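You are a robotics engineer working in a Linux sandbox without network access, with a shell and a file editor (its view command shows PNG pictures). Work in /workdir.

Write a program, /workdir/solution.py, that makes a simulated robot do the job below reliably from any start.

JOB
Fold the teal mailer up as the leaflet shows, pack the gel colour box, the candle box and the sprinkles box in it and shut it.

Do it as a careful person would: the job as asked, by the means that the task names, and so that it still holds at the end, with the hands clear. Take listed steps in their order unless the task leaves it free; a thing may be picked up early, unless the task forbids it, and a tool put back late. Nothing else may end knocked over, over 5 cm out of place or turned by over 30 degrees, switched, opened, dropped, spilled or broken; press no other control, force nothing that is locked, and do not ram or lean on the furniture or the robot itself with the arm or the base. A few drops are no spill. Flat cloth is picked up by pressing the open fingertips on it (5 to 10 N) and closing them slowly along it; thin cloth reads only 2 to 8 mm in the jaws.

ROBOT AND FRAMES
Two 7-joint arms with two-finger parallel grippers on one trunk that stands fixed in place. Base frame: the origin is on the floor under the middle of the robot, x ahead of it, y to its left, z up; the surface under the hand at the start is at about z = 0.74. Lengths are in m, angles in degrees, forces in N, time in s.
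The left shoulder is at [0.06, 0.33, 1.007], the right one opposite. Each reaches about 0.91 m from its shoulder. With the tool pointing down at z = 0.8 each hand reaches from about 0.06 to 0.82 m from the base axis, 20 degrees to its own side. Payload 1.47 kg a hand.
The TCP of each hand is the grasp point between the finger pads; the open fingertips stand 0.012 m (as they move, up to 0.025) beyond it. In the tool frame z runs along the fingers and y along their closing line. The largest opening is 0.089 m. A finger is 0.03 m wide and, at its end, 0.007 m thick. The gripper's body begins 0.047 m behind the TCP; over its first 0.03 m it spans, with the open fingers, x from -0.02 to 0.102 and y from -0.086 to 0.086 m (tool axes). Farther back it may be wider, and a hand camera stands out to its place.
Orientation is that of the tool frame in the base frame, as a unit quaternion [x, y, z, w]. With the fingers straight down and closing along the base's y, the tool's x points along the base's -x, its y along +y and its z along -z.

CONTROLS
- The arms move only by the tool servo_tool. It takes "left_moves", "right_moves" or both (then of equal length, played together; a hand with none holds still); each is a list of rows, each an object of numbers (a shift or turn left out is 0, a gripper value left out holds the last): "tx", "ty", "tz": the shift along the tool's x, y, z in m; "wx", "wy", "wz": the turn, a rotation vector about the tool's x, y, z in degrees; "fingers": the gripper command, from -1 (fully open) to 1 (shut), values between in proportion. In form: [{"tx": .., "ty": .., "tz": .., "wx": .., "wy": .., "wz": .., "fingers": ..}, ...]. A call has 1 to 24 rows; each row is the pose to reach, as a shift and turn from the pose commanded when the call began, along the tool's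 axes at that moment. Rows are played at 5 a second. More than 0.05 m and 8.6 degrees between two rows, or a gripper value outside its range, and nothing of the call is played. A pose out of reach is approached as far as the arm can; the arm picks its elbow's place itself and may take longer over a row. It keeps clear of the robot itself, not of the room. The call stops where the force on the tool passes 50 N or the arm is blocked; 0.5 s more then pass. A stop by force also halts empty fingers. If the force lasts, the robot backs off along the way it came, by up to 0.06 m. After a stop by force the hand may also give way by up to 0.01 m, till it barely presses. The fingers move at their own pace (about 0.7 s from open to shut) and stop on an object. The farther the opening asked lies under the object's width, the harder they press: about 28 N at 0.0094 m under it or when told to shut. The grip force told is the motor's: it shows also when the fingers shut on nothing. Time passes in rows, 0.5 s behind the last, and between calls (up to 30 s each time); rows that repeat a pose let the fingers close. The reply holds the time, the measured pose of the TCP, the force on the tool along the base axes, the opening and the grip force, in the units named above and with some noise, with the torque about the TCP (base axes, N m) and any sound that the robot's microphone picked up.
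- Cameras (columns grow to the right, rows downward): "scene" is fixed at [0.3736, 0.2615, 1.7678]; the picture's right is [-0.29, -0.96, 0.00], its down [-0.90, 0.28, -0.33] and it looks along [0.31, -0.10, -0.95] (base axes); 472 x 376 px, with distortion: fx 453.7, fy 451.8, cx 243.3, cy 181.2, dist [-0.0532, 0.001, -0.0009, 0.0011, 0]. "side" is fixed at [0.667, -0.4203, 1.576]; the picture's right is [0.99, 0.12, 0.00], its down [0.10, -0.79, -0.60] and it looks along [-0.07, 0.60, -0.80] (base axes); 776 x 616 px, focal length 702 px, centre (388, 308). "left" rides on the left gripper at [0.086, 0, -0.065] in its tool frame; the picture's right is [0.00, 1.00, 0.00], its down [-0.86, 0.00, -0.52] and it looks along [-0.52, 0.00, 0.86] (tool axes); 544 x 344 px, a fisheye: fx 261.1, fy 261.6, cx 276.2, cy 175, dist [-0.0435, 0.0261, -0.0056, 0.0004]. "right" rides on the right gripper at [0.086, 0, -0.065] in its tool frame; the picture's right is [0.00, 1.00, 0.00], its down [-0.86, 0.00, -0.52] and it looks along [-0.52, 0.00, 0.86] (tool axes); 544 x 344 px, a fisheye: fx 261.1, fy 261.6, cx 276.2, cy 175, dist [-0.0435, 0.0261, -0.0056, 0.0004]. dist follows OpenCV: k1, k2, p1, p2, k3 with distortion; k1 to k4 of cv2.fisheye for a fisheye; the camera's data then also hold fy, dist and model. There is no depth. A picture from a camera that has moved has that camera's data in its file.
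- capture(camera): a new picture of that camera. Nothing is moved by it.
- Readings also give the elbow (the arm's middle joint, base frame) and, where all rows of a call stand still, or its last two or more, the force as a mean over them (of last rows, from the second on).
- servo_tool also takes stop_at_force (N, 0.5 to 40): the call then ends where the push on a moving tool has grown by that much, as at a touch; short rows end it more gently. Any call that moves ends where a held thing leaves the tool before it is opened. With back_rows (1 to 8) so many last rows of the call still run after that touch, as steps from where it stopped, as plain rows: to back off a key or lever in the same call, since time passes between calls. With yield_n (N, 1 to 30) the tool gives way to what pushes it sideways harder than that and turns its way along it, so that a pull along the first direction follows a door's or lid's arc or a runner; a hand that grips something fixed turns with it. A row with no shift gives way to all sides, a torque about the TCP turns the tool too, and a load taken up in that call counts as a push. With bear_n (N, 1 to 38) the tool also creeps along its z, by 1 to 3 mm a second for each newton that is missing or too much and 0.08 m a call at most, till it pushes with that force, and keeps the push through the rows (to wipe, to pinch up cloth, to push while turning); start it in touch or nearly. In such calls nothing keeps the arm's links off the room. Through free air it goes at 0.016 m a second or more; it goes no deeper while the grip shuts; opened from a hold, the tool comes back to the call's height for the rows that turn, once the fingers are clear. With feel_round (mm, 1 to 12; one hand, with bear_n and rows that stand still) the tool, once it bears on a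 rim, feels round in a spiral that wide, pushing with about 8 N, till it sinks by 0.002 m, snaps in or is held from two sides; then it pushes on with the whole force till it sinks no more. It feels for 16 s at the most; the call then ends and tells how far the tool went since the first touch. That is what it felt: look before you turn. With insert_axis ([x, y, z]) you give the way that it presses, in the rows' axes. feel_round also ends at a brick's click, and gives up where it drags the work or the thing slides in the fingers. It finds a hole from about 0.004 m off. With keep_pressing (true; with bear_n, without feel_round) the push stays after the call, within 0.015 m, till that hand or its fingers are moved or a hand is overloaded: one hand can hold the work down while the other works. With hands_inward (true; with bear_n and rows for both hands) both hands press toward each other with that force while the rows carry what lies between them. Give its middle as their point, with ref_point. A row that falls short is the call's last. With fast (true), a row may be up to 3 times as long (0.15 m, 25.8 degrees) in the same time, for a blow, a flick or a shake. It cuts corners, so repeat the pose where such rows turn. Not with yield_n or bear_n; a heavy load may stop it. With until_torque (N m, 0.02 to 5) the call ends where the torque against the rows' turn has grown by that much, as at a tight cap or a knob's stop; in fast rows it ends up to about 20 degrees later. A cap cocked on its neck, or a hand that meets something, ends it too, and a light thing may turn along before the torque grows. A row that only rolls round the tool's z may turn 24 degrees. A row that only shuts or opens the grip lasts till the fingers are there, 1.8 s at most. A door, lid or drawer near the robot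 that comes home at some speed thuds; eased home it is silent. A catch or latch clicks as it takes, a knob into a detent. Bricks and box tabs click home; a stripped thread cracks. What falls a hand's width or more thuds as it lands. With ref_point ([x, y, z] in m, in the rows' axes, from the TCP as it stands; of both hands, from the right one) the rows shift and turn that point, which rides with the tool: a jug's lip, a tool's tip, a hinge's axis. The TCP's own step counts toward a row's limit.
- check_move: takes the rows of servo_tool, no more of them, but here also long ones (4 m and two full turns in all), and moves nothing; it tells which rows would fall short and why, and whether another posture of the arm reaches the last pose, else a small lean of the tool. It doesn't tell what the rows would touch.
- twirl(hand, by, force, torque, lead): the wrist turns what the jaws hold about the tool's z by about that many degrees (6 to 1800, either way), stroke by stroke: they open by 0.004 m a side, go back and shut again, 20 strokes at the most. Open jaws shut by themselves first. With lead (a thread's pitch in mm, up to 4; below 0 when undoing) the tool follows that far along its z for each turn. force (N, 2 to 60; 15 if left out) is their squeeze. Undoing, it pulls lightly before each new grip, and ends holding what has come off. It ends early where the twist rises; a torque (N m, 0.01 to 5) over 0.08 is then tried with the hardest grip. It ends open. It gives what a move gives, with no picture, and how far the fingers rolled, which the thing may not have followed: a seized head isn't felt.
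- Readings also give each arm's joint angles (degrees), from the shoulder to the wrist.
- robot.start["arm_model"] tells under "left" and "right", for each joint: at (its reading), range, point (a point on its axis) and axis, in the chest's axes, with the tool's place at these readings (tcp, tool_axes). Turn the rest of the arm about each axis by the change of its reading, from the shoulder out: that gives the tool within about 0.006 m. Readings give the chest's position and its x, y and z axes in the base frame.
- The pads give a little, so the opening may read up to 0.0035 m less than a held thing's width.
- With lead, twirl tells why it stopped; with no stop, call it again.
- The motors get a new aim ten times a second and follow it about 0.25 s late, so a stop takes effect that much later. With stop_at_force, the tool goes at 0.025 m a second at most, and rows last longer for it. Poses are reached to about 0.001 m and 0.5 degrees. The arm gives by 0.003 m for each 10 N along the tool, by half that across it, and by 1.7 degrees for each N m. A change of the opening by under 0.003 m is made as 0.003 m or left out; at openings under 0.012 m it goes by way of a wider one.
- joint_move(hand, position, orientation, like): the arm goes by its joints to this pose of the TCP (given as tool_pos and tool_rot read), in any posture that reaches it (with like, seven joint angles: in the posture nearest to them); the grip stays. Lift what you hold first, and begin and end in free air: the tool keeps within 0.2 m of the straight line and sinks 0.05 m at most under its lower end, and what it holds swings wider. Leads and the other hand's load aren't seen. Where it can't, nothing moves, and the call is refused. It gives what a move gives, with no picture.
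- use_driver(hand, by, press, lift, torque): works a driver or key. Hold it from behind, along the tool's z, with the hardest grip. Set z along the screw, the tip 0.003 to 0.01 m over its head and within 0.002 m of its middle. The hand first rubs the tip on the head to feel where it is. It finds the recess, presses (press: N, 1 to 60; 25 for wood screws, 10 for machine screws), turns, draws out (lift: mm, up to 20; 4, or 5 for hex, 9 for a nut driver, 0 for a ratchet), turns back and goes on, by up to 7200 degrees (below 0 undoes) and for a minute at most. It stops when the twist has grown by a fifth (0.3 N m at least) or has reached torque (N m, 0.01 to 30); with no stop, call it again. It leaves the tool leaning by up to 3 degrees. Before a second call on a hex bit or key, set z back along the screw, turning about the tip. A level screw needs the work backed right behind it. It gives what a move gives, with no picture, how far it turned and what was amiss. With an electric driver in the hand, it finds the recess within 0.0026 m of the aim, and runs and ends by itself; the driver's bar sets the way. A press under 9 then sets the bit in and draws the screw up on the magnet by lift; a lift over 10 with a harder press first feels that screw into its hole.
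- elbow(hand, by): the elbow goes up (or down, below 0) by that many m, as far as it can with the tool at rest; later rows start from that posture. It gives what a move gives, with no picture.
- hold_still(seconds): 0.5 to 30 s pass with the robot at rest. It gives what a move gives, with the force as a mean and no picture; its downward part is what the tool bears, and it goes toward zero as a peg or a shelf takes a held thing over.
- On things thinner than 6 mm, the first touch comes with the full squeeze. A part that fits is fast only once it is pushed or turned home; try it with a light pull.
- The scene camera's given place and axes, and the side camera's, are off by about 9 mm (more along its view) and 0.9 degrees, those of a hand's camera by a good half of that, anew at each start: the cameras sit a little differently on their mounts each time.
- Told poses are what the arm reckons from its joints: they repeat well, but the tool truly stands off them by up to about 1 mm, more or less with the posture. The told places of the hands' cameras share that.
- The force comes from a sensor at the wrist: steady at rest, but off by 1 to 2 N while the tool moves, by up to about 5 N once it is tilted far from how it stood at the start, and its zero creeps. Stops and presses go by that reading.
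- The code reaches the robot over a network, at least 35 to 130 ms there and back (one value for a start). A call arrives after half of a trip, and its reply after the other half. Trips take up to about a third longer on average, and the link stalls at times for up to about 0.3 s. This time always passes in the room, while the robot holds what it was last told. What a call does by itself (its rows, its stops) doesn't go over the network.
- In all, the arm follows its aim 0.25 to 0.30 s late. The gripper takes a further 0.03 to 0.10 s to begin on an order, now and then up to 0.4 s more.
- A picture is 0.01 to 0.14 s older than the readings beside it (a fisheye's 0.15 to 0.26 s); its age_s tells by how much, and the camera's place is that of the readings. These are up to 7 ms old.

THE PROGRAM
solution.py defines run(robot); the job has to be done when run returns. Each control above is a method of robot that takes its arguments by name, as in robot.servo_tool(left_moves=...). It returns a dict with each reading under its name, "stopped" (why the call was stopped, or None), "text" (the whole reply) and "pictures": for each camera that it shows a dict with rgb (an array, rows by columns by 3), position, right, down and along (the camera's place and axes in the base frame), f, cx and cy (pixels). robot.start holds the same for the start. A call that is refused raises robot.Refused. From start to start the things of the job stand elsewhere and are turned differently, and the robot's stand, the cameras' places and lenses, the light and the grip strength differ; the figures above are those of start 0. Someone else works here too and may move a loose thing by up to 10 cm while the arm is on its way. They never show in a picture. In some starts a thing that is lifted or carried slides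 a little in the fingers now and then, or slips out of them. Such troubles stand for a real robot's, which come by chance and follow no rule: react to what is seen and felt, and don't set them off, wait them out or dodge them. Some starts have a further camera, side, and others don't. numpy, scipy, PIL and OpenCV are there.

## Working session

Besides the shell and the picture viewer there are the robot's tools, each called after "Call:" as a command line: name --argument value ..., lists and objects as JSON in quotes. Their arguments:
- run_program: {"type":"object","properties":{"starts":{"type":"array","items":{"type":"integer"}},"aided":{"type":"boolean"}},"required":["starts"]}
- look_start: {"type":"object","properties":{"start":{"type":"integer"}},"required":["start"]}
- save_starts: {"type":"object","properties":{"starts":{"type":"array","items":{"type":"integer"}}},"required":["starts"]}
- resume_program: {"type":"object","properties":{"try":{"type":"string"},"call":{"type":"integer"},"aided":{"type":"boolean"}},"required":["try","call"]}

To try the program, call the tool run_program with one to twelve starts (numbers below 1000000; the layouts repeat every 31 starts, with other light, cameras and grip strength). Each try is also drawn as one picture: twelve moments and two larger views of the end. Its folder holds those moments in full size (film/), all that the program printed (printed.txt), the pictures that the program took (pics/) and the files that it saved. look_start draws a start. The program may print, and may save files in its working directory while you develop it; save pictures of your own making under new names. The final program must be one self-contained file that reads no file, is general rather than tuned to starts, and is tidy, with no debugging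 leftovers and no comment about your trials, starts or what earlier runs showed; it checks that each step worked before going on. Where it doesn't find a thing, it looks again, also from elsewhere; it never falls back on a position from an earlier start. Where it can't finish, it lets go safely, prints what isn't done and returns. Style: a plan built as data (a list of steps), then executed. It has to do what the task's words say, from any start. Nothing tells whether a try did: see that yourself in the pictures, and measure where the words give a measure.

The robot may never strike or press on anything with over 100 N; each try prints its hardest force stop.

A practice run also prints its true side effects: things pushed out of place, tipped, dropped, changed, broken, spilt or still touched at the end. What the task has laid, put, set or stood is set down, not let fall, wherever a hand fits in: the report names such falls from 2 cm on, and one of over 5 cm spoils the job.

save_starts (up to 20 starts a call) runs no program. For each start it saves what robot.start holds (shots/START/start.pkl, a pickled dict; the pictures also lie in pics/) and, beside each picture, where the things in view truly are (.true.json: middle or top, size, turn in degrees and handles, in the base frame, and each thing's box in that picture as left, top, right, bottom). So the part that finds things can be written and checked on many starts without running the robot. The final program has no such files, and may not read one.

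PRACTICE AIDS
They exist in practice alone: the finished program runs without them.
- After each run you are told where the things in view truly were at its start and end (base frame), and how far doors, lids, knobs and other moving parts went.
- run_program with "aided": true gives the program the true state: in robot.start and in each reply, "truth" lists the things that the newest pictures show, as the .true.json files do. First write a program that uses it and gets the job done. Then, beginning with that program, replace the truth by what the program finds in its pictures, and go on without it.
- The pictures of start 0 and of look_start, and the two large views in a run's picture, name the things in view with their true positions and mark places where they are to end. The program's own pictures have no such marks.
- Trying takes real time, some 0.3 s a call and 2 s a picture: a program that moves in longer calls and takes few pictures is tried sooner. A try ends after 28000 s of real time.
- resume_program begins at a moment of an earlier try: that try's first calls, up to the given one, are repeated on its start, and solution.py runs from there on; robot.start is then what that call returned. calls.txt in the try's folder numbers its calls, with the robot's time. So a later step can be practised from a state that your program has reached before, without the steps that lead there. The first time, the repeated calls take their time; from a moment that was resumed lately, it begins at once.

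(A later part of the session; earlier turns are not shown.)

```bash
cd /workdir/src; ls -la; wc -l *.py; cat a_core.py
```

```text
total 100
drwxr-xr-x 2 agent agent  4096 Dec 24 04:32 .
drwxr-xr-x 9 agent agent  4096 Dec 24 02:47 ..
-rw-r--r-- 1 agent agent 10513 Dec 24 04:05 a_core.py
-rw-r--r-- 1 agent agent  2535 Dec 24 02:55 b_1model.py
-rw-r--r-- 1 agent agent 14083 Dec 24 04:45 c_job.py
-rw-r--r-- 1 agent agent  4161 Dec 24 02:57 clear.py
-rw-r--r-- 1 agent agent  3731 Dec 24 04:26 d_dev.py
-rw-r--r-- 1 agent agent  1883 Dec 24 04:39 e_truth.py
-rw-r--r-- 1 agent agent   511 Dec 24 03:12 edit.py
-rw-r--r-- 1 agent agent  4354 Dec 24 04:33 fake.py
-rwxr-xr-x 1 agent agent   501 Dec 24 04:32 jl
-rwxr-xr-x 1 agent agent    61 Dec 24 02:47 last
-rwxr-xr-x 1 agent agent   174 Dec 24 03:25 lg
-rwxr-xr-x 1 agent agent   221 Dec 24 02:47 mk
-rwxr-xr-x 1 agent agent   745 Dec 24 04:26 mos
-rwxr-xr-x 1 agent agent   588 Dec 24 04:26 rs
-rwxr-xr-x 1 agent agent   191 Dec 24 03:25 sm
-rw-r--r-- 1 agent agent   681 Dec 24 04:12 x.py
  248 a_core.py
   55 b_1model.py
  289 c_job.py
   73 clear.py
   65 d_dev.py
   26 e_truth.py
   10 edit.py
   64 fake.py
   10 x.py
  840 total
"""Fold the teal mailer, pack three small boxes in it and shut it.

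Lengths are in mm, angles in degrees and forces in N. The mailer's frame has its origin on the
table under the middle of the floor panel, X to the right, Y toward the lid and Z up.
"""
import re
from collections import namedtuple

import cv2
import numpy as np
from scipy.ndimage import map_coordinates
from scipy.optimize import least_squares
from scipy.spatial.transform import Rotation

X, Y, Z = np.eye(3)
LEFT, RIGHT = -1, 1
HAND = {LEFT: "left", RIGHT: "right"}
OPEN = 89.0
TABLE = 740.0

Pose = namedtuple("Pose", "p R width")


class Failed(Exception):
    """A step did not work."""


def require(condition, complaint):
    if not condition:
        raise Failed(complaint)


# ---------------------------------------------------------------------------------- geometry

def unit(v):
    v = np.asarray(v, float)
    return v / np.linalg.norm(v)


def rot(axis, degrees):
    return Rotation.from_rotvec(unit(axis) * np.radians(degrees)).as_matrix()


def turn_between(A, B):
    """The rotation vector, in degrees and in A's axes, that takes A to B."""
    return Rotation.from_matrix(A.T @ B).as_rotvec(degrees=True)


def cos_sin(degrees):
    return np.cos(np.radians(degrees)), np.sin(np.radians(degrees))


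def wrap(degrees, period=360):
    return (degrees + period / 2) % period - period / 2


def attitude(camera=Y, right=0.0, front=0.0):
    """Fingers down and the camera toward `camera`, then the wrist leant to the right and the front."""
    x = unit(camera)
    return rot(Y, right) @ rot(X, front) @ np.stack([x, np.cross(-Z, x), -Z], axis=1)


def tip_reach(width):
    """How far the fingertips stand beyond the TCP at this opening."""
    return np.sqrt(55.0 ** 2 - (width / 2 - 9) ** 2) - 30.04


class Frame:
    """A place and heading on the table."""

    def __init__(self, x, y, yaw):
        self.origin, self.yaw, self.R = np.array([x, y, TABLE]), yaw, rot(Z, yaw)

    def to_base(self, points):
        return np.asarray(points, float) @ self.R.T + self.origin

    def to_local(self, points):
        return (np.asarray(points, float) - self.origin) @ self.R

    def pose(self, tip, R, width=0.0, finger=0, edge=0):
        """The tool pose that puts a point of the fingertips at `tip`.

        `finger` (-1, 0, 1 along the tool's y) picks a pad or the middle between the two, and
        `edge` (along the tool's x) picks a corner of the tip or its middle.
        """
        R = self.R @ R
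        return Pose(self.to_base(tip) - R @ [15.5 * edge, finger * width / 2, tip_reach(width)], R, width)

    def touching(self, point, normal, R):
        """The tool pose in which the shut fingertips touch the card at `point`, from the side of `normal`."""
        reach = CARD / 2 + 15.5 * abs(normal @ R[:, 0]) + 7 * abs(normal @ R[:, 1])
        return self.pose(point + reach * normal, R)

    def turned(self, pose, pivot, axis, degrees):
        """`pose` carried round an axis of this frame."""
        Q, pivot = rot(self.R @ axis, degrees), self.to_base(pivot)
        return Pose(pivot + Q @ (pose.p - pivot), Q @ pose.R, pose.width)

    def carried(self, pose, other):
        """`pose` as it stands once this frame has been moved onto `other`."""
        return Pose(other.to_base(self.to_local(pose.p)), other.R @ self.R.T @ pose.R, pose.width)


def shifted(pose, by, width=None):
    return Pose(pose.p + by, pose.R, pose.width if width is None else width)


def backed(pose, distance):
    return shifted(pose, -distance * pose.R[:, 2])


# -------------------------------------------------------------------------------------- arms

class Chain:
    """The kinematics of one arm, from the model that the robot gives."""

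    def __init__(self, start, hand):
        model = start["arm_model"][hand]
        chest, at = np.array(start["chest axes"]), np.array(start["chest position"])
        self.q0 = np.array(model["at"])
        self.low, self.high = np.array(model["range"]).T
        self.points = (np.array(model["point"]) @ chest + at) * 1000
        self.axes = np.array([unit(a @ chest) for a in np.array(model["axis"])])
        self.p0 = (np.array(model["tcp"]) @ chest + at) * 1000
        self.R0 = Rotation.from_quat(start[hand + "_tool_rot"]).as_matrix()

    def forward(self, q):
        """The tool's place and axes, and how its place and turn follow each joint."""
        R, t, points, axes = np.eye(3), np.zeros(3), [], []
        turns = Rotation.from_rotvec(self.axes * np.radians(q - self.q0)[:, None]).as_matrix()
        for axis, point, Q in zip(self.axes, self.points, turns):
            points.append(R @ point + t)
            axes.append(R @ axis)
            t, R = t + R @ (point - Q @ point), R @ Q
        p = R @ self.p0 + t
        return p, R @ self.R0, np.cross(axes, p - points).T, np.array(axes).T

    def solve(self, pose, q, rounds=60, elbow_up=0.05):
        """Joint angles for `pose` from the guess `q`, and by how much they miss it."""
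        for _ in range(rounds):
            p, R, moves, turns = self.forward(q)
            error = np.r_[(pose.p - p) / 1000, 0.3 * Rotation.from_matrix(pose.R @ R.T).as_rotvec()]
            J = np.r_[moves / 1000, 0.3 * turns, elbow_up * np.eye(7)[2:3]]
            wanted = np.r_[error, -elbow_up * np.radians(q[2])]
            change = np.degrees(np.linalg.solve(J.T @ J + 1e-4 * np.eye(7), J.T @ wanted))
            if np.abs(change).max() < 0.01:
                break
            q = q + change * min(1, 15 / np.abs(change).max())
        return q, np.linalg.norm(error) * 1000

    def posture(self, pose):
        """The plain elbow-up posture for `pose`, and by how much it misses it."""
        wrist = backed(pose, 250).p - self.points[0]
        q = np.array([np.degrees(np.arctan2(wrist[1], wrist[0])) * self.axes[0, 2], 10, 0, 110, 0, 60, 0])
        R = self.forward(q)[1]
        roll = np.degrees(np.arctan2(R[:, 1] @ pose.R[:, 0], R[:, 0] @ pose.R[:, 0]))
        q[6] = roll * np.sign(self.axes[6] @ self.R0[:, 2])
        q, miss = self.solve(pose, q)
        q[::2] = wrap(q[::2])
        return q, miss


class Arms:
    """Both arms, driven through lists of poses in the base frame."""

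    def __init__(self, robot):
        self.robot, self.reading = robot, robot.start
        self.chain = {side: Chain(robot.start, name) for side, name in HAND.items()}
        self.aim = {side: self.measured(side) for side in HAND}
        self.zero = {side: np.zeros(3) for side in HAND}
        self.heard = ""

    def read(self, side, what):
        return np.array(self.reading[f"{HAND[side]}_{what}"], float)

    def width(self, side):
        return float(self.read(side, "grip_width")) * 1000

    def measured(self, side):
        R = Rotation.from_quat(self.read(side, "tool_rot")).as_matrix()
        return Pose(self.read(side, "tool_pos") * 1000, R, self.width(side))

    def take_aim_from_readings(self, side):
        self.aim[side] = self.measured(side)._replace(width=self.aim[side].width)

    def tare(self, side):
        self.zero[side] = self.read(side, "force")

    def force(self, side):
        return self.read(side, "force") - self.zero[side]

    def row(self, side, pose):
        aim = self.aim[side]
        values = np.r_[aim.R.T @ (pose.p - aim.p) / 1000, turn_between(aim.R, pose.R),
                       np.clip(1 - 2 * pose.width / OPEN, -1, 1)]
        return dict(zip(("tx", "ty", "tz", "wx", "wy", "wz", "fingers"), map(float, values)))

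    def subdivide(self, ways, step, turn):
        """Paths of equal length through each hand's poses, in rows of at most `step` and `turn`."""
        paths = {side: [self.aim[side]] for side in ways}
        for i in range(max(map(len, ways.values()))):
            legs = {side: (paths[side][-1], way[min(i, len(way) - 1)]) for side, way in ways.items()}
            rows = max(max(np.linalg.norm(b.p - a.p) / step, np.linalg.norm(turn_between(a.R, b.R)) / turn)
                       for a, b in legs.values())
            for side, (a, b) in legs.items():
                twist = turn_between(a.R, b.R)
                for f in np.linspace(0, 1, max(1, int(np.ceil(rows - 1e-6))) + 1)[1:]:
                    R = a.R @ Rotation.from_rotvec(twist * f, degrees=True).as_matrix()
                    paths[side].append(Pose(a.p + f * (b.p - a.p), R, a.width + f * (b.width - a.width)))
        return {side: path[1:] for side, path in paths.items()}

    def move(self, ways, step=48.0, turn=8.4, carrying=False):
        """Take each hand in `ways` through its pose or list of poses, all in time with each other.

        Card that slides off the fingers stops a call as a lost load does; unless `carrying`, the move goes on.
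        """
        ways = {side: way if isinstance(way, list) else [way] for side, way in ways.items()}
        while all(ways.values()):
            paths = self.subdivide(ways, step, turn)
            self.reading = self.robot.servo_tool(
                **{HAND[side] + "_moves": [self.row(side, pose) for pose in path[:20]] for side, path in paths.items()})
            self.heard += self.reading["text"]
            self.aim.update({side: path[:20][-1] for side, path in paths.items()})
            stopped, played = self.reading["stopped"], 20
            if stopped or "out of reach" in self.reading["text"]:
                for side in HAND if stopped else ways:
                    self.take_aim_from_readings(side)
                slid_off = re.search(r"row (\d+).*held thing left", stopped or "")
                require(slid_off and not carrying, stopped or "a pose is out of reach")
                played = int(slid_off.group(1)) - 1
            ways = {side: path[played:] for side, path in paths.items()}

    def travel(self, side, pose):
        """Go to a pose in free air by the joints, ending in the plain posture."""
        chain = self.chain[side]
        like = np.clip(chain.posture(pose)[0], chain.low, chain.high)
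        try:
            self.reading = self.robot.joint_move(
                hand=HAND[side], position=(pose.p / 1000).tolist(),
                orientation=Rotation.from_matrix(pose.R).as_quat().tolist(), like=like.tolist())
        except self.robot.Refused:
            self.move({side: pose})
            return
        self.take_aim_from_readings(side)
        require(not self.reading["stopped"], self.reading["stopped"])

    def picture(self, camera):
        return self.robot.capture(camera=camera)["pictures"][camera]
```

```bash
cd /workdir/src; cat b_1model.py c_job.py
```

```text
# ------------------------------------------------------------------------------------ mailer

FRONT, BACK = -1, 1
CARD = 3.0
HALF_LENGTH, HALF_DEPTH, HEIGHT = 108.3, 66.5, 68.3

Panel = namedtuple("Panel", "parent way hinge outline")


def mirrored(half, axis):
    """An outline made of `half` and its mirror image, with coordinate `axis` turned round."""
    half = np.array(half, float)
    return np.r_[half, (half * np.where(np.arange(2) == axis, -1, 1))[::-1]]


def cutting_pattern():
    """The panels of the flat blank: what each hangs on, which way it points, its crease and outline."""
    panels = {
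        "floor": Panel(None, Y, 0, mirrored([(108.3, -66.5), (108.3, 66.5)], 0)),
        ("wall", FRONT): Panel("floor", -Y, 66.5, mirrored(
            [(105, -66.5), (105, -134.3), (11, -134.3), (9, -127.5), (3.5, -123.8)], 0)),
        ("wall", BACK): Panel("floor", Y, 66.5, mirrored([(105, 66.5), (105, 134.8)], 0)),
        "lid": Panel(("wall", BACK), Y, 134.8, mirrored([(96.5, 134.8), (96.5, 264.5)], 0)),
        "flap": Panel("lid", Y, 264.5, mirrored(
            [(93, 264.5), (93, 309), (90.7, 317.5), (84.5, 323.7), (76, 326)], 0)),
    }
    ear = np.array([(105, 132.7), (141.5, 130.5), (166.5, 117), (166.5, 74.5), (163, 70.3), (105, 70.3)])
    wing = np.array([(96.3, 137), (105, 138), (120, 146), (135, 161), (147, 178), (156, 193), (156, 237), (96.3, 258)])
    for side in (LEFT, RIGHT):
        for end in (FRONT, BACK):
            panels["ear", side, end] = Panel(("wall", end), side * X, 105, ear * [side, end])
        panels["wing", side] = Panel("lid", side * X, 96.3, wing * [side, 1])
        parent = "floor"
        for name, (x0, y0), (x1, y1) in (("outer", (108.3, 68.5), (176.2, 68.5)), ("top", (176.2, 64.5), (183.1, 64.5)),
                                         ("inner", (183.1, 64.5), (249.7, 61.5))):
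            panels[name, side] = Panel(parent, side * X, x0, mirrored([(side * x0, y0), (side * x1, y1)], 1))
            parent = name, side
    return panels


PANELS = cutting_pattern()


def folded(angles):
    """For each panel, the turn and shift that take it from the flat blank to where these folds put it."""
    places = {}
    for name, panel in PANELS.items():
        R, t = places.get(panel.parent, (np.eye(3), np.zeros(3)))
        if angles.get(name):
            Q, hinge = rot(np.cross(panel.way, Z), angles[name]), panel.hinge * panel.way + CARD / 2 * Z
            R, t = R @ Q, t + R @ (hinge - Q @ hinge)
        places[name] = R, t
    return places


# ------------------------------------------------------------------------------------- steps

BASE = Frame(0, 0, 0)
TILTED = attitude(front=26)


class Job:
    def __init__(self, robot):
        self.arms = Arms(robot)
        self.frame = None
        self.angles = {}

    def at(self, *args, **options):
        return self.frame.pose(*args, **options)

    def go(self, side, way, **pace):
        self.arms.move({side: way}, **pace)

    def raised(self, side, by, width=None):
        return shifted(self.arms.aim[side], self.frame.R @ by, width)

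    def beside(self, pose, by):
        return shifted(pose, self.frame.R @ by)

    def behind(self, panel, point, angles, R):
        """The pose that touches the outer face of `panel`, at this point of the flat blank, under these folds."""
        turn, shift = folded({**self.angles, **angles})[panel]
        return self.frame.touching(turn @ [*point, CARD / 2] + shift, -turn[:, 2], R)

    def wait(self, seconds):
        self.arms.reading = self.arms.robot.hold_still(seconds=float(seconds))

    def outward(self, side, point):
        """The level direction from a shoulder to a point."""
        return unit((point - self.arms.chain[side].points[0]) * [1, 1, 0])

    def give(self, side, force):
        """How far an arm yields to this force on its tool."""
        r = self.outward(side, self.arms.aim[side].p)
        return (0.45 * np.eye(3) + 0.18 * (np.outer(r, Z) + np.outer(Z, r))) @ force

    def bear_down(self, side, touch, force):
        """From just above `touch`, press straight down there and stay."""
        self.arms.tare(side)
        self.go(side, [touch, shifted(touch, -self.give(side, force * Z))], step=7)
        for _ in range(4):
            missing = force * Z - self.arms.force(side)
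            if abs(missing[2]) < 0.2 * force:
                return
            self.go(side, shifted(self.arms.aim[side], -self.give(side, missing)))
        raise Failed("the hand did not come to bear on the mailer")

    def hold(self, side, spot, R, force, over=100):
        """Pin the card to the table at `spot`, coming over from where the hand is at this height."""
        touch = self.frame.touching(np.r_[spot, CARD / 2], Z, R)
        rise = max(0, touch.p[2] + over - self.arms.aim[side].p[2])
        self.go(side, [self.raised(side, rise * Z), shifted(touch, over * Z), shifted(touch, 18 * Z)])
        self.bear_down(side, touch, force)

    def park(self):
        for side in (LEFT, RIGHT):
            self.arms.travel(side, BASE.pose([400, -side * 330, 250], attitude(X), OPEN))

    def pry_side(self, side, front):
        """Lift the free edge of a side wall by friction and bend it till it stays up."""
        R = attitude(right=4.5 * side, front=front)
        outer = int(np.sign(R[0, 1])) * side

        def pad(x, z):
            return self.at([side * x, -14 * bool(front), z], R, 72, outer, -bool(front))

        self.go(side, [pad(259, 60), pad(259, 8)])
        self.arms.tare(side)
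        for z in (-0.5, -1.5, -2.5, -3.5):
            self.go(side, pad(258, z), step=4)
            if self.arms.force(side)[2] > 2.5:
                break
        for radius in (69, 67, 65):
            self.go(side, pad(176 + radius, z), step=3)
            if side * self.frame.R[:, 0] @ self.arms.force(side) > 5.5:
                break
        self.go(side, [pad(176 + radius * c, z + 69.5 * s) for c, s in map(cos_sin, range(4, 45, 8))])
        self.go(side, [pad(176 + radius * c, z + 69.5 * s) for c, s in map(cos_sin, range(52, 77, 8))])
        self.go(side, [pad(196, 86), pad(262, 86)])
        self.angles["top", side] = 32

    def take_handle(self, side, front):
        """Sweep the bent-up inner wall upright with one pad and pinch it."""
        R = attitude(front=front)
        outer = int(np.sign(R[0, 1])) * side
        sweep = [(260, 86), (260, 7), (246, 7), (240, 20), (231, 30), (215, 38), (195, 40)]
        way = [self.at([side * x, 0, z], R, 80 if x > 220 else 60, outer) for x, z in sweep]
        self.go(side, way + [self.at([side * 178, 0, 40], R, 30)], step=30)
        self.go(side, [self.at([side * 178, 0, 40], R)] * 2)
        log('width',self.arms.width(side),self.arms.read(side,'grasp_force'))
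        self.angles["top", side] = 50

    def make_handle(self):
        self.look()
        away = self.frame.R.T @ self.outward(RIGHT, self.frame.to_base([70, 0, 0]))
        self.arms.travel(LEFT, self.at([-215, 0, 110], attitude(), OPEN))
        self.hold(RIGHT, [70, 0], rot(np.cross(away, Z), 20) @ attitude(away), 20)
        self.pry_side(LEFT, 0)
        self.look()
        self.take_handle(LEFT, 0)

    def drag(self):
        self.go(RIGHT, [self.raised(RIGHT, [0, 0, 100]), BASE.pose([520, -130, 150], attitude(X), 0)])
        self.look()
        goal = self.goal()
        self.go(LEFT, self.frame.carried(self.arms.aim[LEFT], goal), step=20, turn=5)
        self.frame = goal
        self.look()

    def under_lid(self, end, angle):
        """The right hand's pose under the lid's wing, with the blank's tail turned up round a crease of the floor."""
        (c, s), radius = cos_sin(angle), 228 - end * HALF_DEPTH
        R = attitude(right=np.interp(angle, [30, 100], [75, 55]), front=np.interp(angle, [60, 100], [0, -8]))
        return self.at([114, end * HALF_DEPTH + radius * c + 16 * s, radius * s - 17 * c], R)

    def lift_tail(self):
        grip, rest = self.arms.aim[LEFT], self.under_lid(FRONT, 13)
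        self.arms.move({LEFT: [grip, self.frame.turned(grip, [0, -134, 0], X, 18)],
                        RIGHT: [self.beside(rest, [65, 0, 70]), self.beside(rest, [65, 0, 0])]}, step=30)
        self.go(RIGHT, rest, step=15)
        self.go(LEFT, self.frame.turned(grip, [0, -134, 0], X, 9), step=15)
        self.go(LEFT, [self.raised(LEFT, [0, 0, 0], 30)] + [self.raised(LEFT, [-15, 0, 0], OPEN)] * 2
                + [self.raised(LEFT, [-20, 0, 70], OPEN)])

    def kink_front(self):
        self.look()
        self.hold(LEFT, [35, -100], attitude(X), 22)
        self.look()
        self.go(RIGHT, [self.under_lid(FRONT, a) for a in (25, 35, 45, 55, 65, 74)], step=30)
        self.go(RIGHT, [self.under_lid(FRONT, a) for a in (62, 50, 40, 31)], step=30)
        self.go(LEFT, self.raised(LEFT, [0, 0, 65]), step=20)
        self.go(RIGHT, [self.under_lid(FRONT, a) for a in (20, 13)], step=20)
        self.angles["wall", FRONT] = 30

    def raise_back(self):
        self.look()
        self.hold(LEFT, [50, -32], attitude(X, right=-5, front=22), 27, over=60)
        self.look()
        wall, R = ("wall", BACK), attitude(right=42, front=-8)
        self.go(RIGHT, [self.under_lid(BACK, a) for a in range(30, 101, 10)])
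        self.go(RIGHT, [self.behind("lid", [100, 220], {wall: 120}, R)], step=20)
        self.go(RIGHT, [self.behind(wall, [80, 122], {wall: 116}, R)], step=15)
        self.go(RIGHT, [self.behind(wall, [80, 122], {wall: a}, R) for a in (125, 132, 139)])
        self.wait(30)
        self.go(RIGHT, [self.behind(wall, [80, 122], {wall: a}, R) for a in (125, 110, 95)])
        self.go(RIGHT, [self.raised(RIGHT, [10, 50, 0]), self.raised(RIGHT, [140, 50, 30])], step=30)
        self.angles.update({wall: 87, "lid": -10})

    def raise_front(self):
        self.look()
        wall, R = ("wall", FRONT), attitude(X)
        self.arms.move({LEFT: [self.raised(LEFT, [0, -10, 70]), self.at([-35, -152, 80], R)],
                        RIGHT: [self.at([210, 20, 60], attitude(right=42))]})
        self.hold(RIGHT, [82, 20], attitude(right=42), 30, over=25)
        self.look()
        self.go(LEFT, self.at([-35, -152, 6], R))
        sweep = [(143, 6), (140, 11), (133, 23), (125, 33), (115, 42), (99, 51), (81, 55)]
        self.go(LEFT, [self.at([-35, -y, z], R) for y, z in sweep], step=12)
        self.go(LEFT, [self.behind(wall, [-35, -122], {wall: a}, R) for a in (100, 110, 120, 130, 138)])
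        self.wait(30)
        self.go(LEFT, [self.behind(wall, [-35, -122], {wall: a}, R) for a in (125, 110, 95)]
                + [self.at([-35, -100, 60], R), self.at([-35, -100, 100], R)])
        self.angles[wall] = 87

    def fold_ear(self, side, end):
        self.look()
        ear = "ear", side, end
        R = attitude(side * X, right=side * (24 if end == BACK else 12), front=24 if end == BACK else 0)

        def push(angle):
            radius = np.interp(angle, [0, 70, 140], [56, 44, 40])
            return self.behind(ear, [side * (105 + radius), end * np.interp(angle, [70, 130], [107, 88])], {ear: angle}, R)

        start = self.beside(push(0), [0, end * 14, 0])
        if end == BACK:
            self.go(side, [self.at([side * 215, 0, 100], R), self.beside(start, [side * 45, 0, 45]), start])
        else:
            self.go(side, [self.beside(start, [0, 0, 60]), start])
        self.go(side, [push(a) for a in range(0, 161, 16)])
        self.wait(3)
        self.go(side, [push(135), push(115), self.beside(push(100), [side * 25, -22 * (end == BACK), 60])], step=20)
        self.angles[ear] = 78

    def change_holds(self):
        self.look()
        self.go(RIGHT, [self.raised(RIGHT, [0, 0, 25]), self.at([200, 10, 80], attitude(right=35))])
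        self.hold(LEFT, [-60, 0], attitude(-X, right=-5), 25)

    def lay_handle_back(self):
        self.look()
        R = attitude(-X, right=-8)
        self.go(LEFT, self.at([-120, -100, 110], attitude()))
        way = [(165, 110), (165, 52), (195, 48), (212, 34), (222, 18), (226, 8)]
        self.go(LEFT, [self.at([-x, -10, z], R) for x, z in way], step=20)
        self.go(LEFT, [self.at([-x, -10, z], R) for x, z in ((215, 40), (215, 100))], step=20)
        self.angles["top", LEFT] = 32

    def rolling(self, side, x, z, lean=0, width=0):
        """The pose with the back of the inner fingertip this far from the middle and this high."""
        turn = rot(Y, side * lean)
        return self.at([side * x, 0, z] + 7 * side * turn[:, 0], turn @ attitude(front=12), width, -side)

    def raise_side(self, side):
        self.look()
        for step, way in ((48, [(262, 100), (262, 10)]),
                          (15, [(247, 10), (240, 20, 5), (231, 30, 15), (215, 32, 30), (198, 28, 42), (184, 26, 45)]),
                          (15, [(174, 44, 38), (161, 62, 25)]),
                          (15, [(146, 77, 15), (122, 89, 8)]),
                          (8, [(106, 93, 0, 30), (96, 95, 0, 74), (90, 96, 25, 74), (80, 98, 47, 74)])):
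            self.go(side, [self.rolling(side, *point) for point in way], step=step)
        self.go(side, [self.astride(side, (67, 93), (118, 40), 19), self.astride(side, (65, 87), (116, 39))], step=8)

    def astride(self, side, inner, outer, front=26):
        """The pose with the tips of the two pads at these (distance from the middle, height)."""
        (dx, dz), (x, z) = np.subtract(outer, inner), np.add(outer, inner) / 2
        R = attitude(right=-side * np.degrees(np.arctan2(dz, dx)), front=front)
        return self.at([side * x, 0, z], R, np.hypot(dx, dz))

    def roll_side(self, side):
        self.go(side, [self.astride(side, *tips) for tips in (
            ((66, 78), (114, 38)), ((68, 58), (113, 36)), ((80, 40), (112, 32)), ((97, 28), (111, 28)))], step=6, turn=5)
        self.arms.tare(side)
        self.arms.heard = ""
        home = self.at([side * 104.8, 0, 14], TILTED, 8)
        self.go(side, [shifted(home, 9 * Z)] * 2)
        for force in (20, 30, 38, 46, 54):
            self.go(side, [shifted(home, -self.give(side, force * Z))] * 3, step=4)
            tabs(self,HAND[side])
            if "click" in self.arms.heard or np.linalg.norm(self.arms.read(side, "force")) > 38:
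                break
        require("click" in self.arms.heard, "the tabs did not click")
        self.angles.update({(name, side): 90 for name in ("outer", "top", "inner")})
        self.angles.update({("ear", side, end): 90 for end in (FRONT, BACK)})

    def pry_right(self):
        self.go(RIGHT, [self.at([215, -60, 120], attitude(X + Y, front=15), OPEN)])
        self.look()
        self.pry_side(RIGHT, 26)

    def pull_walls_up(self):
        """Draw the front and back walls upright with a fingertip on each right ear, and clamp the left ears."""
        self.look()
        R = attitude(X)
        self.go(RIGHT, [self.at([215, -20, 110], R, OPEN), self.at([108, 5, 110], R, OPEN), self.at([108, 5, 88], R, OPEN)])
        self.go(RIGHT, [self.at([108, 5, 70], R, OPEN), self.at([108, -3, 57], R, 42)], step=4)
        self.go(LEFT, [self.raised(LEFT, [0, 0, 95]), self.at([-130, -20, 105], attitude(Y - X, front=15), 60),
                       self.at([-107, 0, 90], TILTED, 50)])
        self.look()
        grip = self.at([-105, 7, 30], attitude(front=28))
        self.go(LEFT, [grip._replace(width=40)] + [grip] * 3, step=20)
        log('width',self.arms.width(LEFT),self.arms.read(LEFT,'grasp_force'))
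        self.arms.picture('left')
        self.go(RIGHT, [self.raised(RIGHT, [0, 0, 50], OPEN), self.at([215, -20, 120], attitude(X + Y, front=8))])
        self.bear_down(LEFT, grip, 18)

    def hold_right_wall(self):
        self.go(RIGHT, [shifted(self.at([104.8, 0, 14], TILTED), -self.give(RIGHT, 22 * Z))] * 2, step=5)
        self.go(LEFT, [self.raised(LEFT, [0, 0, 8], 30)] * 2 + [self.raised(LEFT, [0, -5, 70], 50), self.at([-215, -30, 120], attitude(Y - X, front=8))])


PLAN = [
    ("park", Job.park),
    ("handle", Job.make_handle),
    ("drag", Job.drag),
    ("tail", Job.lift_tail),
    ("kink", Job.kink_front),
    ("raise back", Job.raise_back),
    ("raise front", Job.raise_front),
    ("lay", Job.lay_handle_back),
    ("ear", Job.fold_ear, LEFT, BACK),
    ("ear", Job.fold_ear, LEFT, FRONT),
    ("change", Job.change_holds),
    ("ear", Job.fold_ear, RIGHT, BACK),
    ("ear", Job.fold_ear, RIGHT, FRONT),
    ("pry", Job.pry_right),
    ("pull", Job.pull_walls_up),
    ("raise side", Job.raise_side, RIGHT),
    ("roll", Job.roll_side, RIGHT),
    ("hold wall", Job.hold_right_wall),
    ("raise side", Job.raise_side, LEFT),
    ("roll", Job.roll_side, LEFT),
]
```

```bash
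cd /workdir/src; cat d_dev.py e_truth.py x.py; for f in mk rs sm lg jl mos; do echo "--- $f"; cat $f; done
```

```text
# ================================================================= DEV HARNESS
import pickle
LOG=open('log.txt','w')
def log(*a):
    LOG.write(' '.join(map(str,a))+'\n');LOG.flush()
np.set_printoptions(precision=1,suppress=True,linewidth=200)
class Spy:
    def __init__(s,robot):
        s.r=robot;s.Refused=robot.Refused;s.start=dict(robot.start);s.T={};s.n=0;s.data=[];s.fake=type(robot).__name__=='Fake';s.job=None
        s.resumed='arm_model' not in s.start or s.start.get('clock',0)>0
        s.take(s.start)
    def take(s,r):
        for t in r.get('truth') or []: s.T[t['name']]=dict(t,seen=s.n)
    def angles(s,r=None):
        ts=r.get('truth') or [] if r else s.T.values()
        return ' '.join('%s=%.0f'%(''.join(w[0] for w in t['name'].split()[2:]),t['now']) for t in sorted(ts,key=lambda t:t['name']) if abs(t.get('now',0))>1.5)
    def note(s,r,kind):
        import sys
        s.n+=1;s.take(r);f=sys._getframe(2);who=[]
        while f and len(who)<1:
            if f.f_code.co_name not in('move','travel','picture','go','wait'): who.append('%s:%d'%(f.f_code.co_name,f.f_lineno-f.f_code.co_firstlineno))
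            f=f.f_back
        m=s.T.get('teal mailer',{})
        if 'clock' in r and 'left_force' in r:
            M=s.job.frame.R if s.job and s.job.frame else np.eye(3)
            F=lambda h:'%.0f,%.0f,%.0f'%tuple(np.round(M.T@r[h+'_force'])+0.)
            extra=[l for l in r['text'].split('\n') if 'short' in l or 'stopped' in l or 'sound' in l or 'click' in l]
            a=s.angles(r);old=getattr(s,'olda',{});new=dict(x.split('=') for x in a.split())
            for t in r.get('truth') or []:
                if 'now' in t: new.setdefault(''.join(w[0] for w in t['name'].split()[2:]),'0')
            ch=' '.join('%s=%s'%kv for kv in new.items() if old.get(kv[0],'0')!=kv[1]);old.update(new);s.olda=old
            mm='m%s,%s,%s/%d/%d'%(*[int(v*1000) for v in m['centre']],m['yaw'],m['tilt']) if m else ''
            log('#%d t%.0f'%(s.n,r['clock']),kind+who[0],mm if mm!=getattr(s,'oldm','') else '',ch,'L',F('left'),'R',F('right'),*[e[:230] for e in extra]);s.oldm=mm
        s.data.append((s.n,who[0],{k:v for k,v in r.items() if k not in('pictures',)},{k:tuple(v) for k,v in s.job.arms.aim.items()} if s.job else None,r.get('pictures') if kind=='P ' else None))
        return r
    def servo_tool(s,**k): return s.note(s.r.servo_tool(**k),'')
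    def hold_still(s,**k): return s.note(s.r.hold_still(**k),'W ')
    def joint_move(s,**k):
        try: return s.note(s.r.joint_move(**k),'J ')
        except s.Refused as e: s.n+=1;log('#%d refused'%s.n,k['hand'],e);raise
    def capture(s,**k): return s.note(s.r.capture(**k),'P ')
    def check_move(s,**k): s.n+=1;return s.r.check_move(**k)
_chain=Chain.__init__
def _init(self,start,hand): _chain(self,start if 'arm_model' in start and not start.get('clock') else START0,hand)
Chain.__init__=_init
_require=require
def dev_run(robot,first=0,last=None,truth=True,offset=0,aim=None):
    global require,print
    spy=Spy(robot);spy.n=offset;print=log
    if spy.fake: require=lambda c,m:None
    job=Job(spy);spy.job=job;job.spy=spy
    if aim: job.arms.aim={k:Pose(np.array(p),np.array(R),w) for k,(p,R,w) in aim.items()}
    if truth: use_truth(job,spy)
    try:
        for name,step,*args in PLAN[first:last]:
            log('==',name,'after call',spy.n);step(job,*args)
            if not spy.fake: 
                spy.capture(camera='scene');log('   ',spy.angles())
    except (Failed,robot.Refused) as e:
        log('FAILED',e);spy.capture(camera='side')
    except Exception:
        import traceback;log(traceback.format_exc())
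        if spy.fake: raise
    if not spy.fake: pickle.dump(spy.data,open('data.pkl','wb'))
def true_frame(spy):
    T=spy.T;m=T['teal mailer'];A=[[0,0]];B=[m['centre'][:2]]
    for n,p in (('front wall',(0,-66.5)),('back wall',(0,66.5)),('left outer wall',(-108.3,0)),('right outer wall',(108.3,0))):
        t=T.get('teal mailer '+n)
        if t and t['seen']==m['seen']: A.append(p);B.append(t['pivot'][:2])
    A=np.array(A,float);B=np.array(B)*1000;a=A-A.mean(0);b=B-B.mean(0)
    w=(a*a).sum();yaw=m['yaw']
    if w>1: yaw+=wrap(np.degrees(np.arctan2((a[:,0]*b[:,1]-a[:,1]*b[:,0]).sum(),(a*b).sum()))-yaw)*w/(w+57**2)
    return Frame(*(B.mean(0)-rot(Z,yaw)[:2,:2]@A.mean(0)),yaw)
TRUE_NAME={('wall',-1):'front wall',('wall',1):'back wall','lid':'lid','flap':'tuck flap'}
for _s in HAND:
    TRUE_NAME.update({k:HAND[_s]+' '+v for k,v in {('ear',_s,-1):'front ear',('ear',_s,1):'back ear',('wing',_s):'lid wing',('outer',_s):'outer wall',('top',_s):'wall top',('inner',_s):'inner wall'}.items()})
def true_angles(spy): return {k:spy.T['teal mailer '+v]['now'] for k,v in TRUE_NAME.items() if 'teal mailer '+v in spy.T}
def use_truth(job,spy):
    def look():
        if not spy.fake or job.frame is None: job.frame=true_frame(spy);job.angles=true_angles(spy)
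    job.look=look;look();f0=job.frame
    b=spy.T.get('black slate board') or spy.T.get('sprinkles box')
    if b:
        c,s=np.abs(cos_sin(b['yaw']));edge=b['centre'][1]*1000+140*c+75*s
        job.goal=lambda:Frame(*GOAL) if globals().get('GOAL') else Frame(np.clip(f0.origin[0]+5,455,490 if edge<-30 else 460),max(140,edge+272),-90)
def tabs(job,s='right'):
    if job.spy.fake: return
    T=job.spy.T;a=np.cumsum([T['teal mailer %s %s'%(s,k)]['now'] for k in('outer wall','wall top','inner wall')])
    p=np.array([108.3,1.5])+sum(l*np.array(cos_sin(x)) for l,x in zip((67.9,6.9,69.9),a))
    log('note tab',p,a,'w %.1f %.0f'%(job.arms.reading[s+'_grip_width']*1000,job.arms.reading[s+'_grasp_force']))
def tabs(job,s='right'):
    T=job.spy.T;a=np.cumsum([T['teal mailer %s %s'%(s,k)]['now'] for k in('outer wall','wall top','inner wall')])
    p=np.array([108.3,1.5])+sum(l*np.array(cos_sin(x)) for l,x in zip((67.9,6.9,69.9),a))
    log('note tab',p,a,'w %.1f %.0f'%(job.arms.reading[s+'_grip_width']*1000,job.arms.reading[s+'_grasp_force']))
def exp(j):
    j.look();j.arms.aim[RIGHT]=j.arms.aim[RIGHT]._replace(width=0)
    for by,w in((0,8),(-3,8),(-3,8),(-3,8),(-3,8),(-3,8),(0,8),(0,0),(10,0),(10,16),(0,30)):
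        j.go(RIGHT,[j.raised(RIGHT,[0,0,by],w)]*4,step=3);tabs(j)
        if not by and w==8 and j.spy.n<120: j.arms.take_aim_from_readings(RIGHT)
PLAN=[('exp',exp)]
--- mk
#!/bin/bash
# usage: mk "args of dev_run"
cd /workdir/src; cat a_core.py $(ls b_*.py 2>/dev/null) c_job.py ../dev/model0.py d_dev.py e_truth.py > ../solution.py; echo "def run(robot): dev_run(robot,$1)" >> ../solution.py
--- rs
#!/usr/bin/env python3
# usage: rs rundir call first last  (step names or numbers) [extra dev_run args]
import sys,pickle,os,numpy as np
run,call,first,last=sys.argv[1:5];extra=sys.argv[5:] 
D=[d for d in pickle.load(open(f'/workdir/runs/{run}/data.pkl','rb')) if d[0]>int(call)] or [pickle.load(open(f'/workdir/runs/{run}/data.pkl','rb'))[-1]]
aim={k:[np.asarray(x).tolist() for x in v] for k,v in D[0][3].items()}
os.system(f'/workdir/src/mk "{first},{last},offset={call},aim={aim},{",".join(extra)}"')
if os.environ.get('X'): os.system('cat /workdir/src/x.py >> /workdir/solution.py')
--- sm
#!/bin/bash
for d in $(/workdir/src/last $1); do echo $d; grep -v '^#' $d/log.txt | tr '\n' ' ' | sed 's/==/\n/g; s/after call//g; s/  */ /g' | tail -${2:-99} | cut -c1-220; echo; done; date
--- lg
#!/bin/bash
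# usage: lg dir from to
awk -v a=$2 -v b=$3 '/^#/{n=substr($1,2)+0} n>=a&&n<=b&&/^#|^width|^note/' /workdir/runs/$1/log.txt | sed 's/  */ /g' | cut -c1-${4:-170}
--- jl
#!/usr/bin/env python3
import sys,pickle,numpy as np
D=pickle.load(open(f'/workdir/runs/{sys.argv[1]}/data.pkl','rb'));h=sys.argv[2];old=None
for d in D:
    if int(sys.argv[3])<=d[0]<=int(sys.argv[4]) and h+'_joint angles' in d[2]:
        q=np.array(d[2][h+'_joint angles'])
        if old is None or abs(q-old).max()>6: print(d[0],d[1],*q.round().astype(int),'|',*(np.array(d[2][h+'_elbow'])*1000).astype(int));old=q
        for l in d[2]['text'].split('\n'):
            if 'reach' in l: print(l)
--- mos
#!/usr/bin/env python3
# usage: mos rundir cols scale [glob...]
import sys,glob,cv2,numpy as np,os
d='/workdir/runs/'+sys.argv[1];cols=int(sys.argv[2]);w=int(sys.argv[3]);fs=[f for g in sys.argv[4:] or ['*'] for f in sorted(glob.glob(d+'/pics/'+g+'.png'))]
os.system('rm -f /workdir/v/a.png')
h=int(w*0.66);ims=[]
for f in fs:
    im=cv2.imread(f);s=min(w/im.shape[1],h/im.shape[0]);im=cv2.resize(im,None,fx=s,fy=s,interpolation=cv2.INTER_AREA);o=np.zeros((h,w,3),np.uint8);im=im[:h,:w];o[:im.shape[0],:im.shape[1]]=im
    cv2.putText(o,os.path.basename(f)[:-4],(3,12),0,.4,(0,255,255));ims.append(o)
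while len(ims)%cols: ims.append(ims[0]*0)
cv2.imwrite('/workdir/v/a.png',np.vstack([np.hstack(ims[i:i+cols]) for i in range(0,len(ims),cols)]))
```

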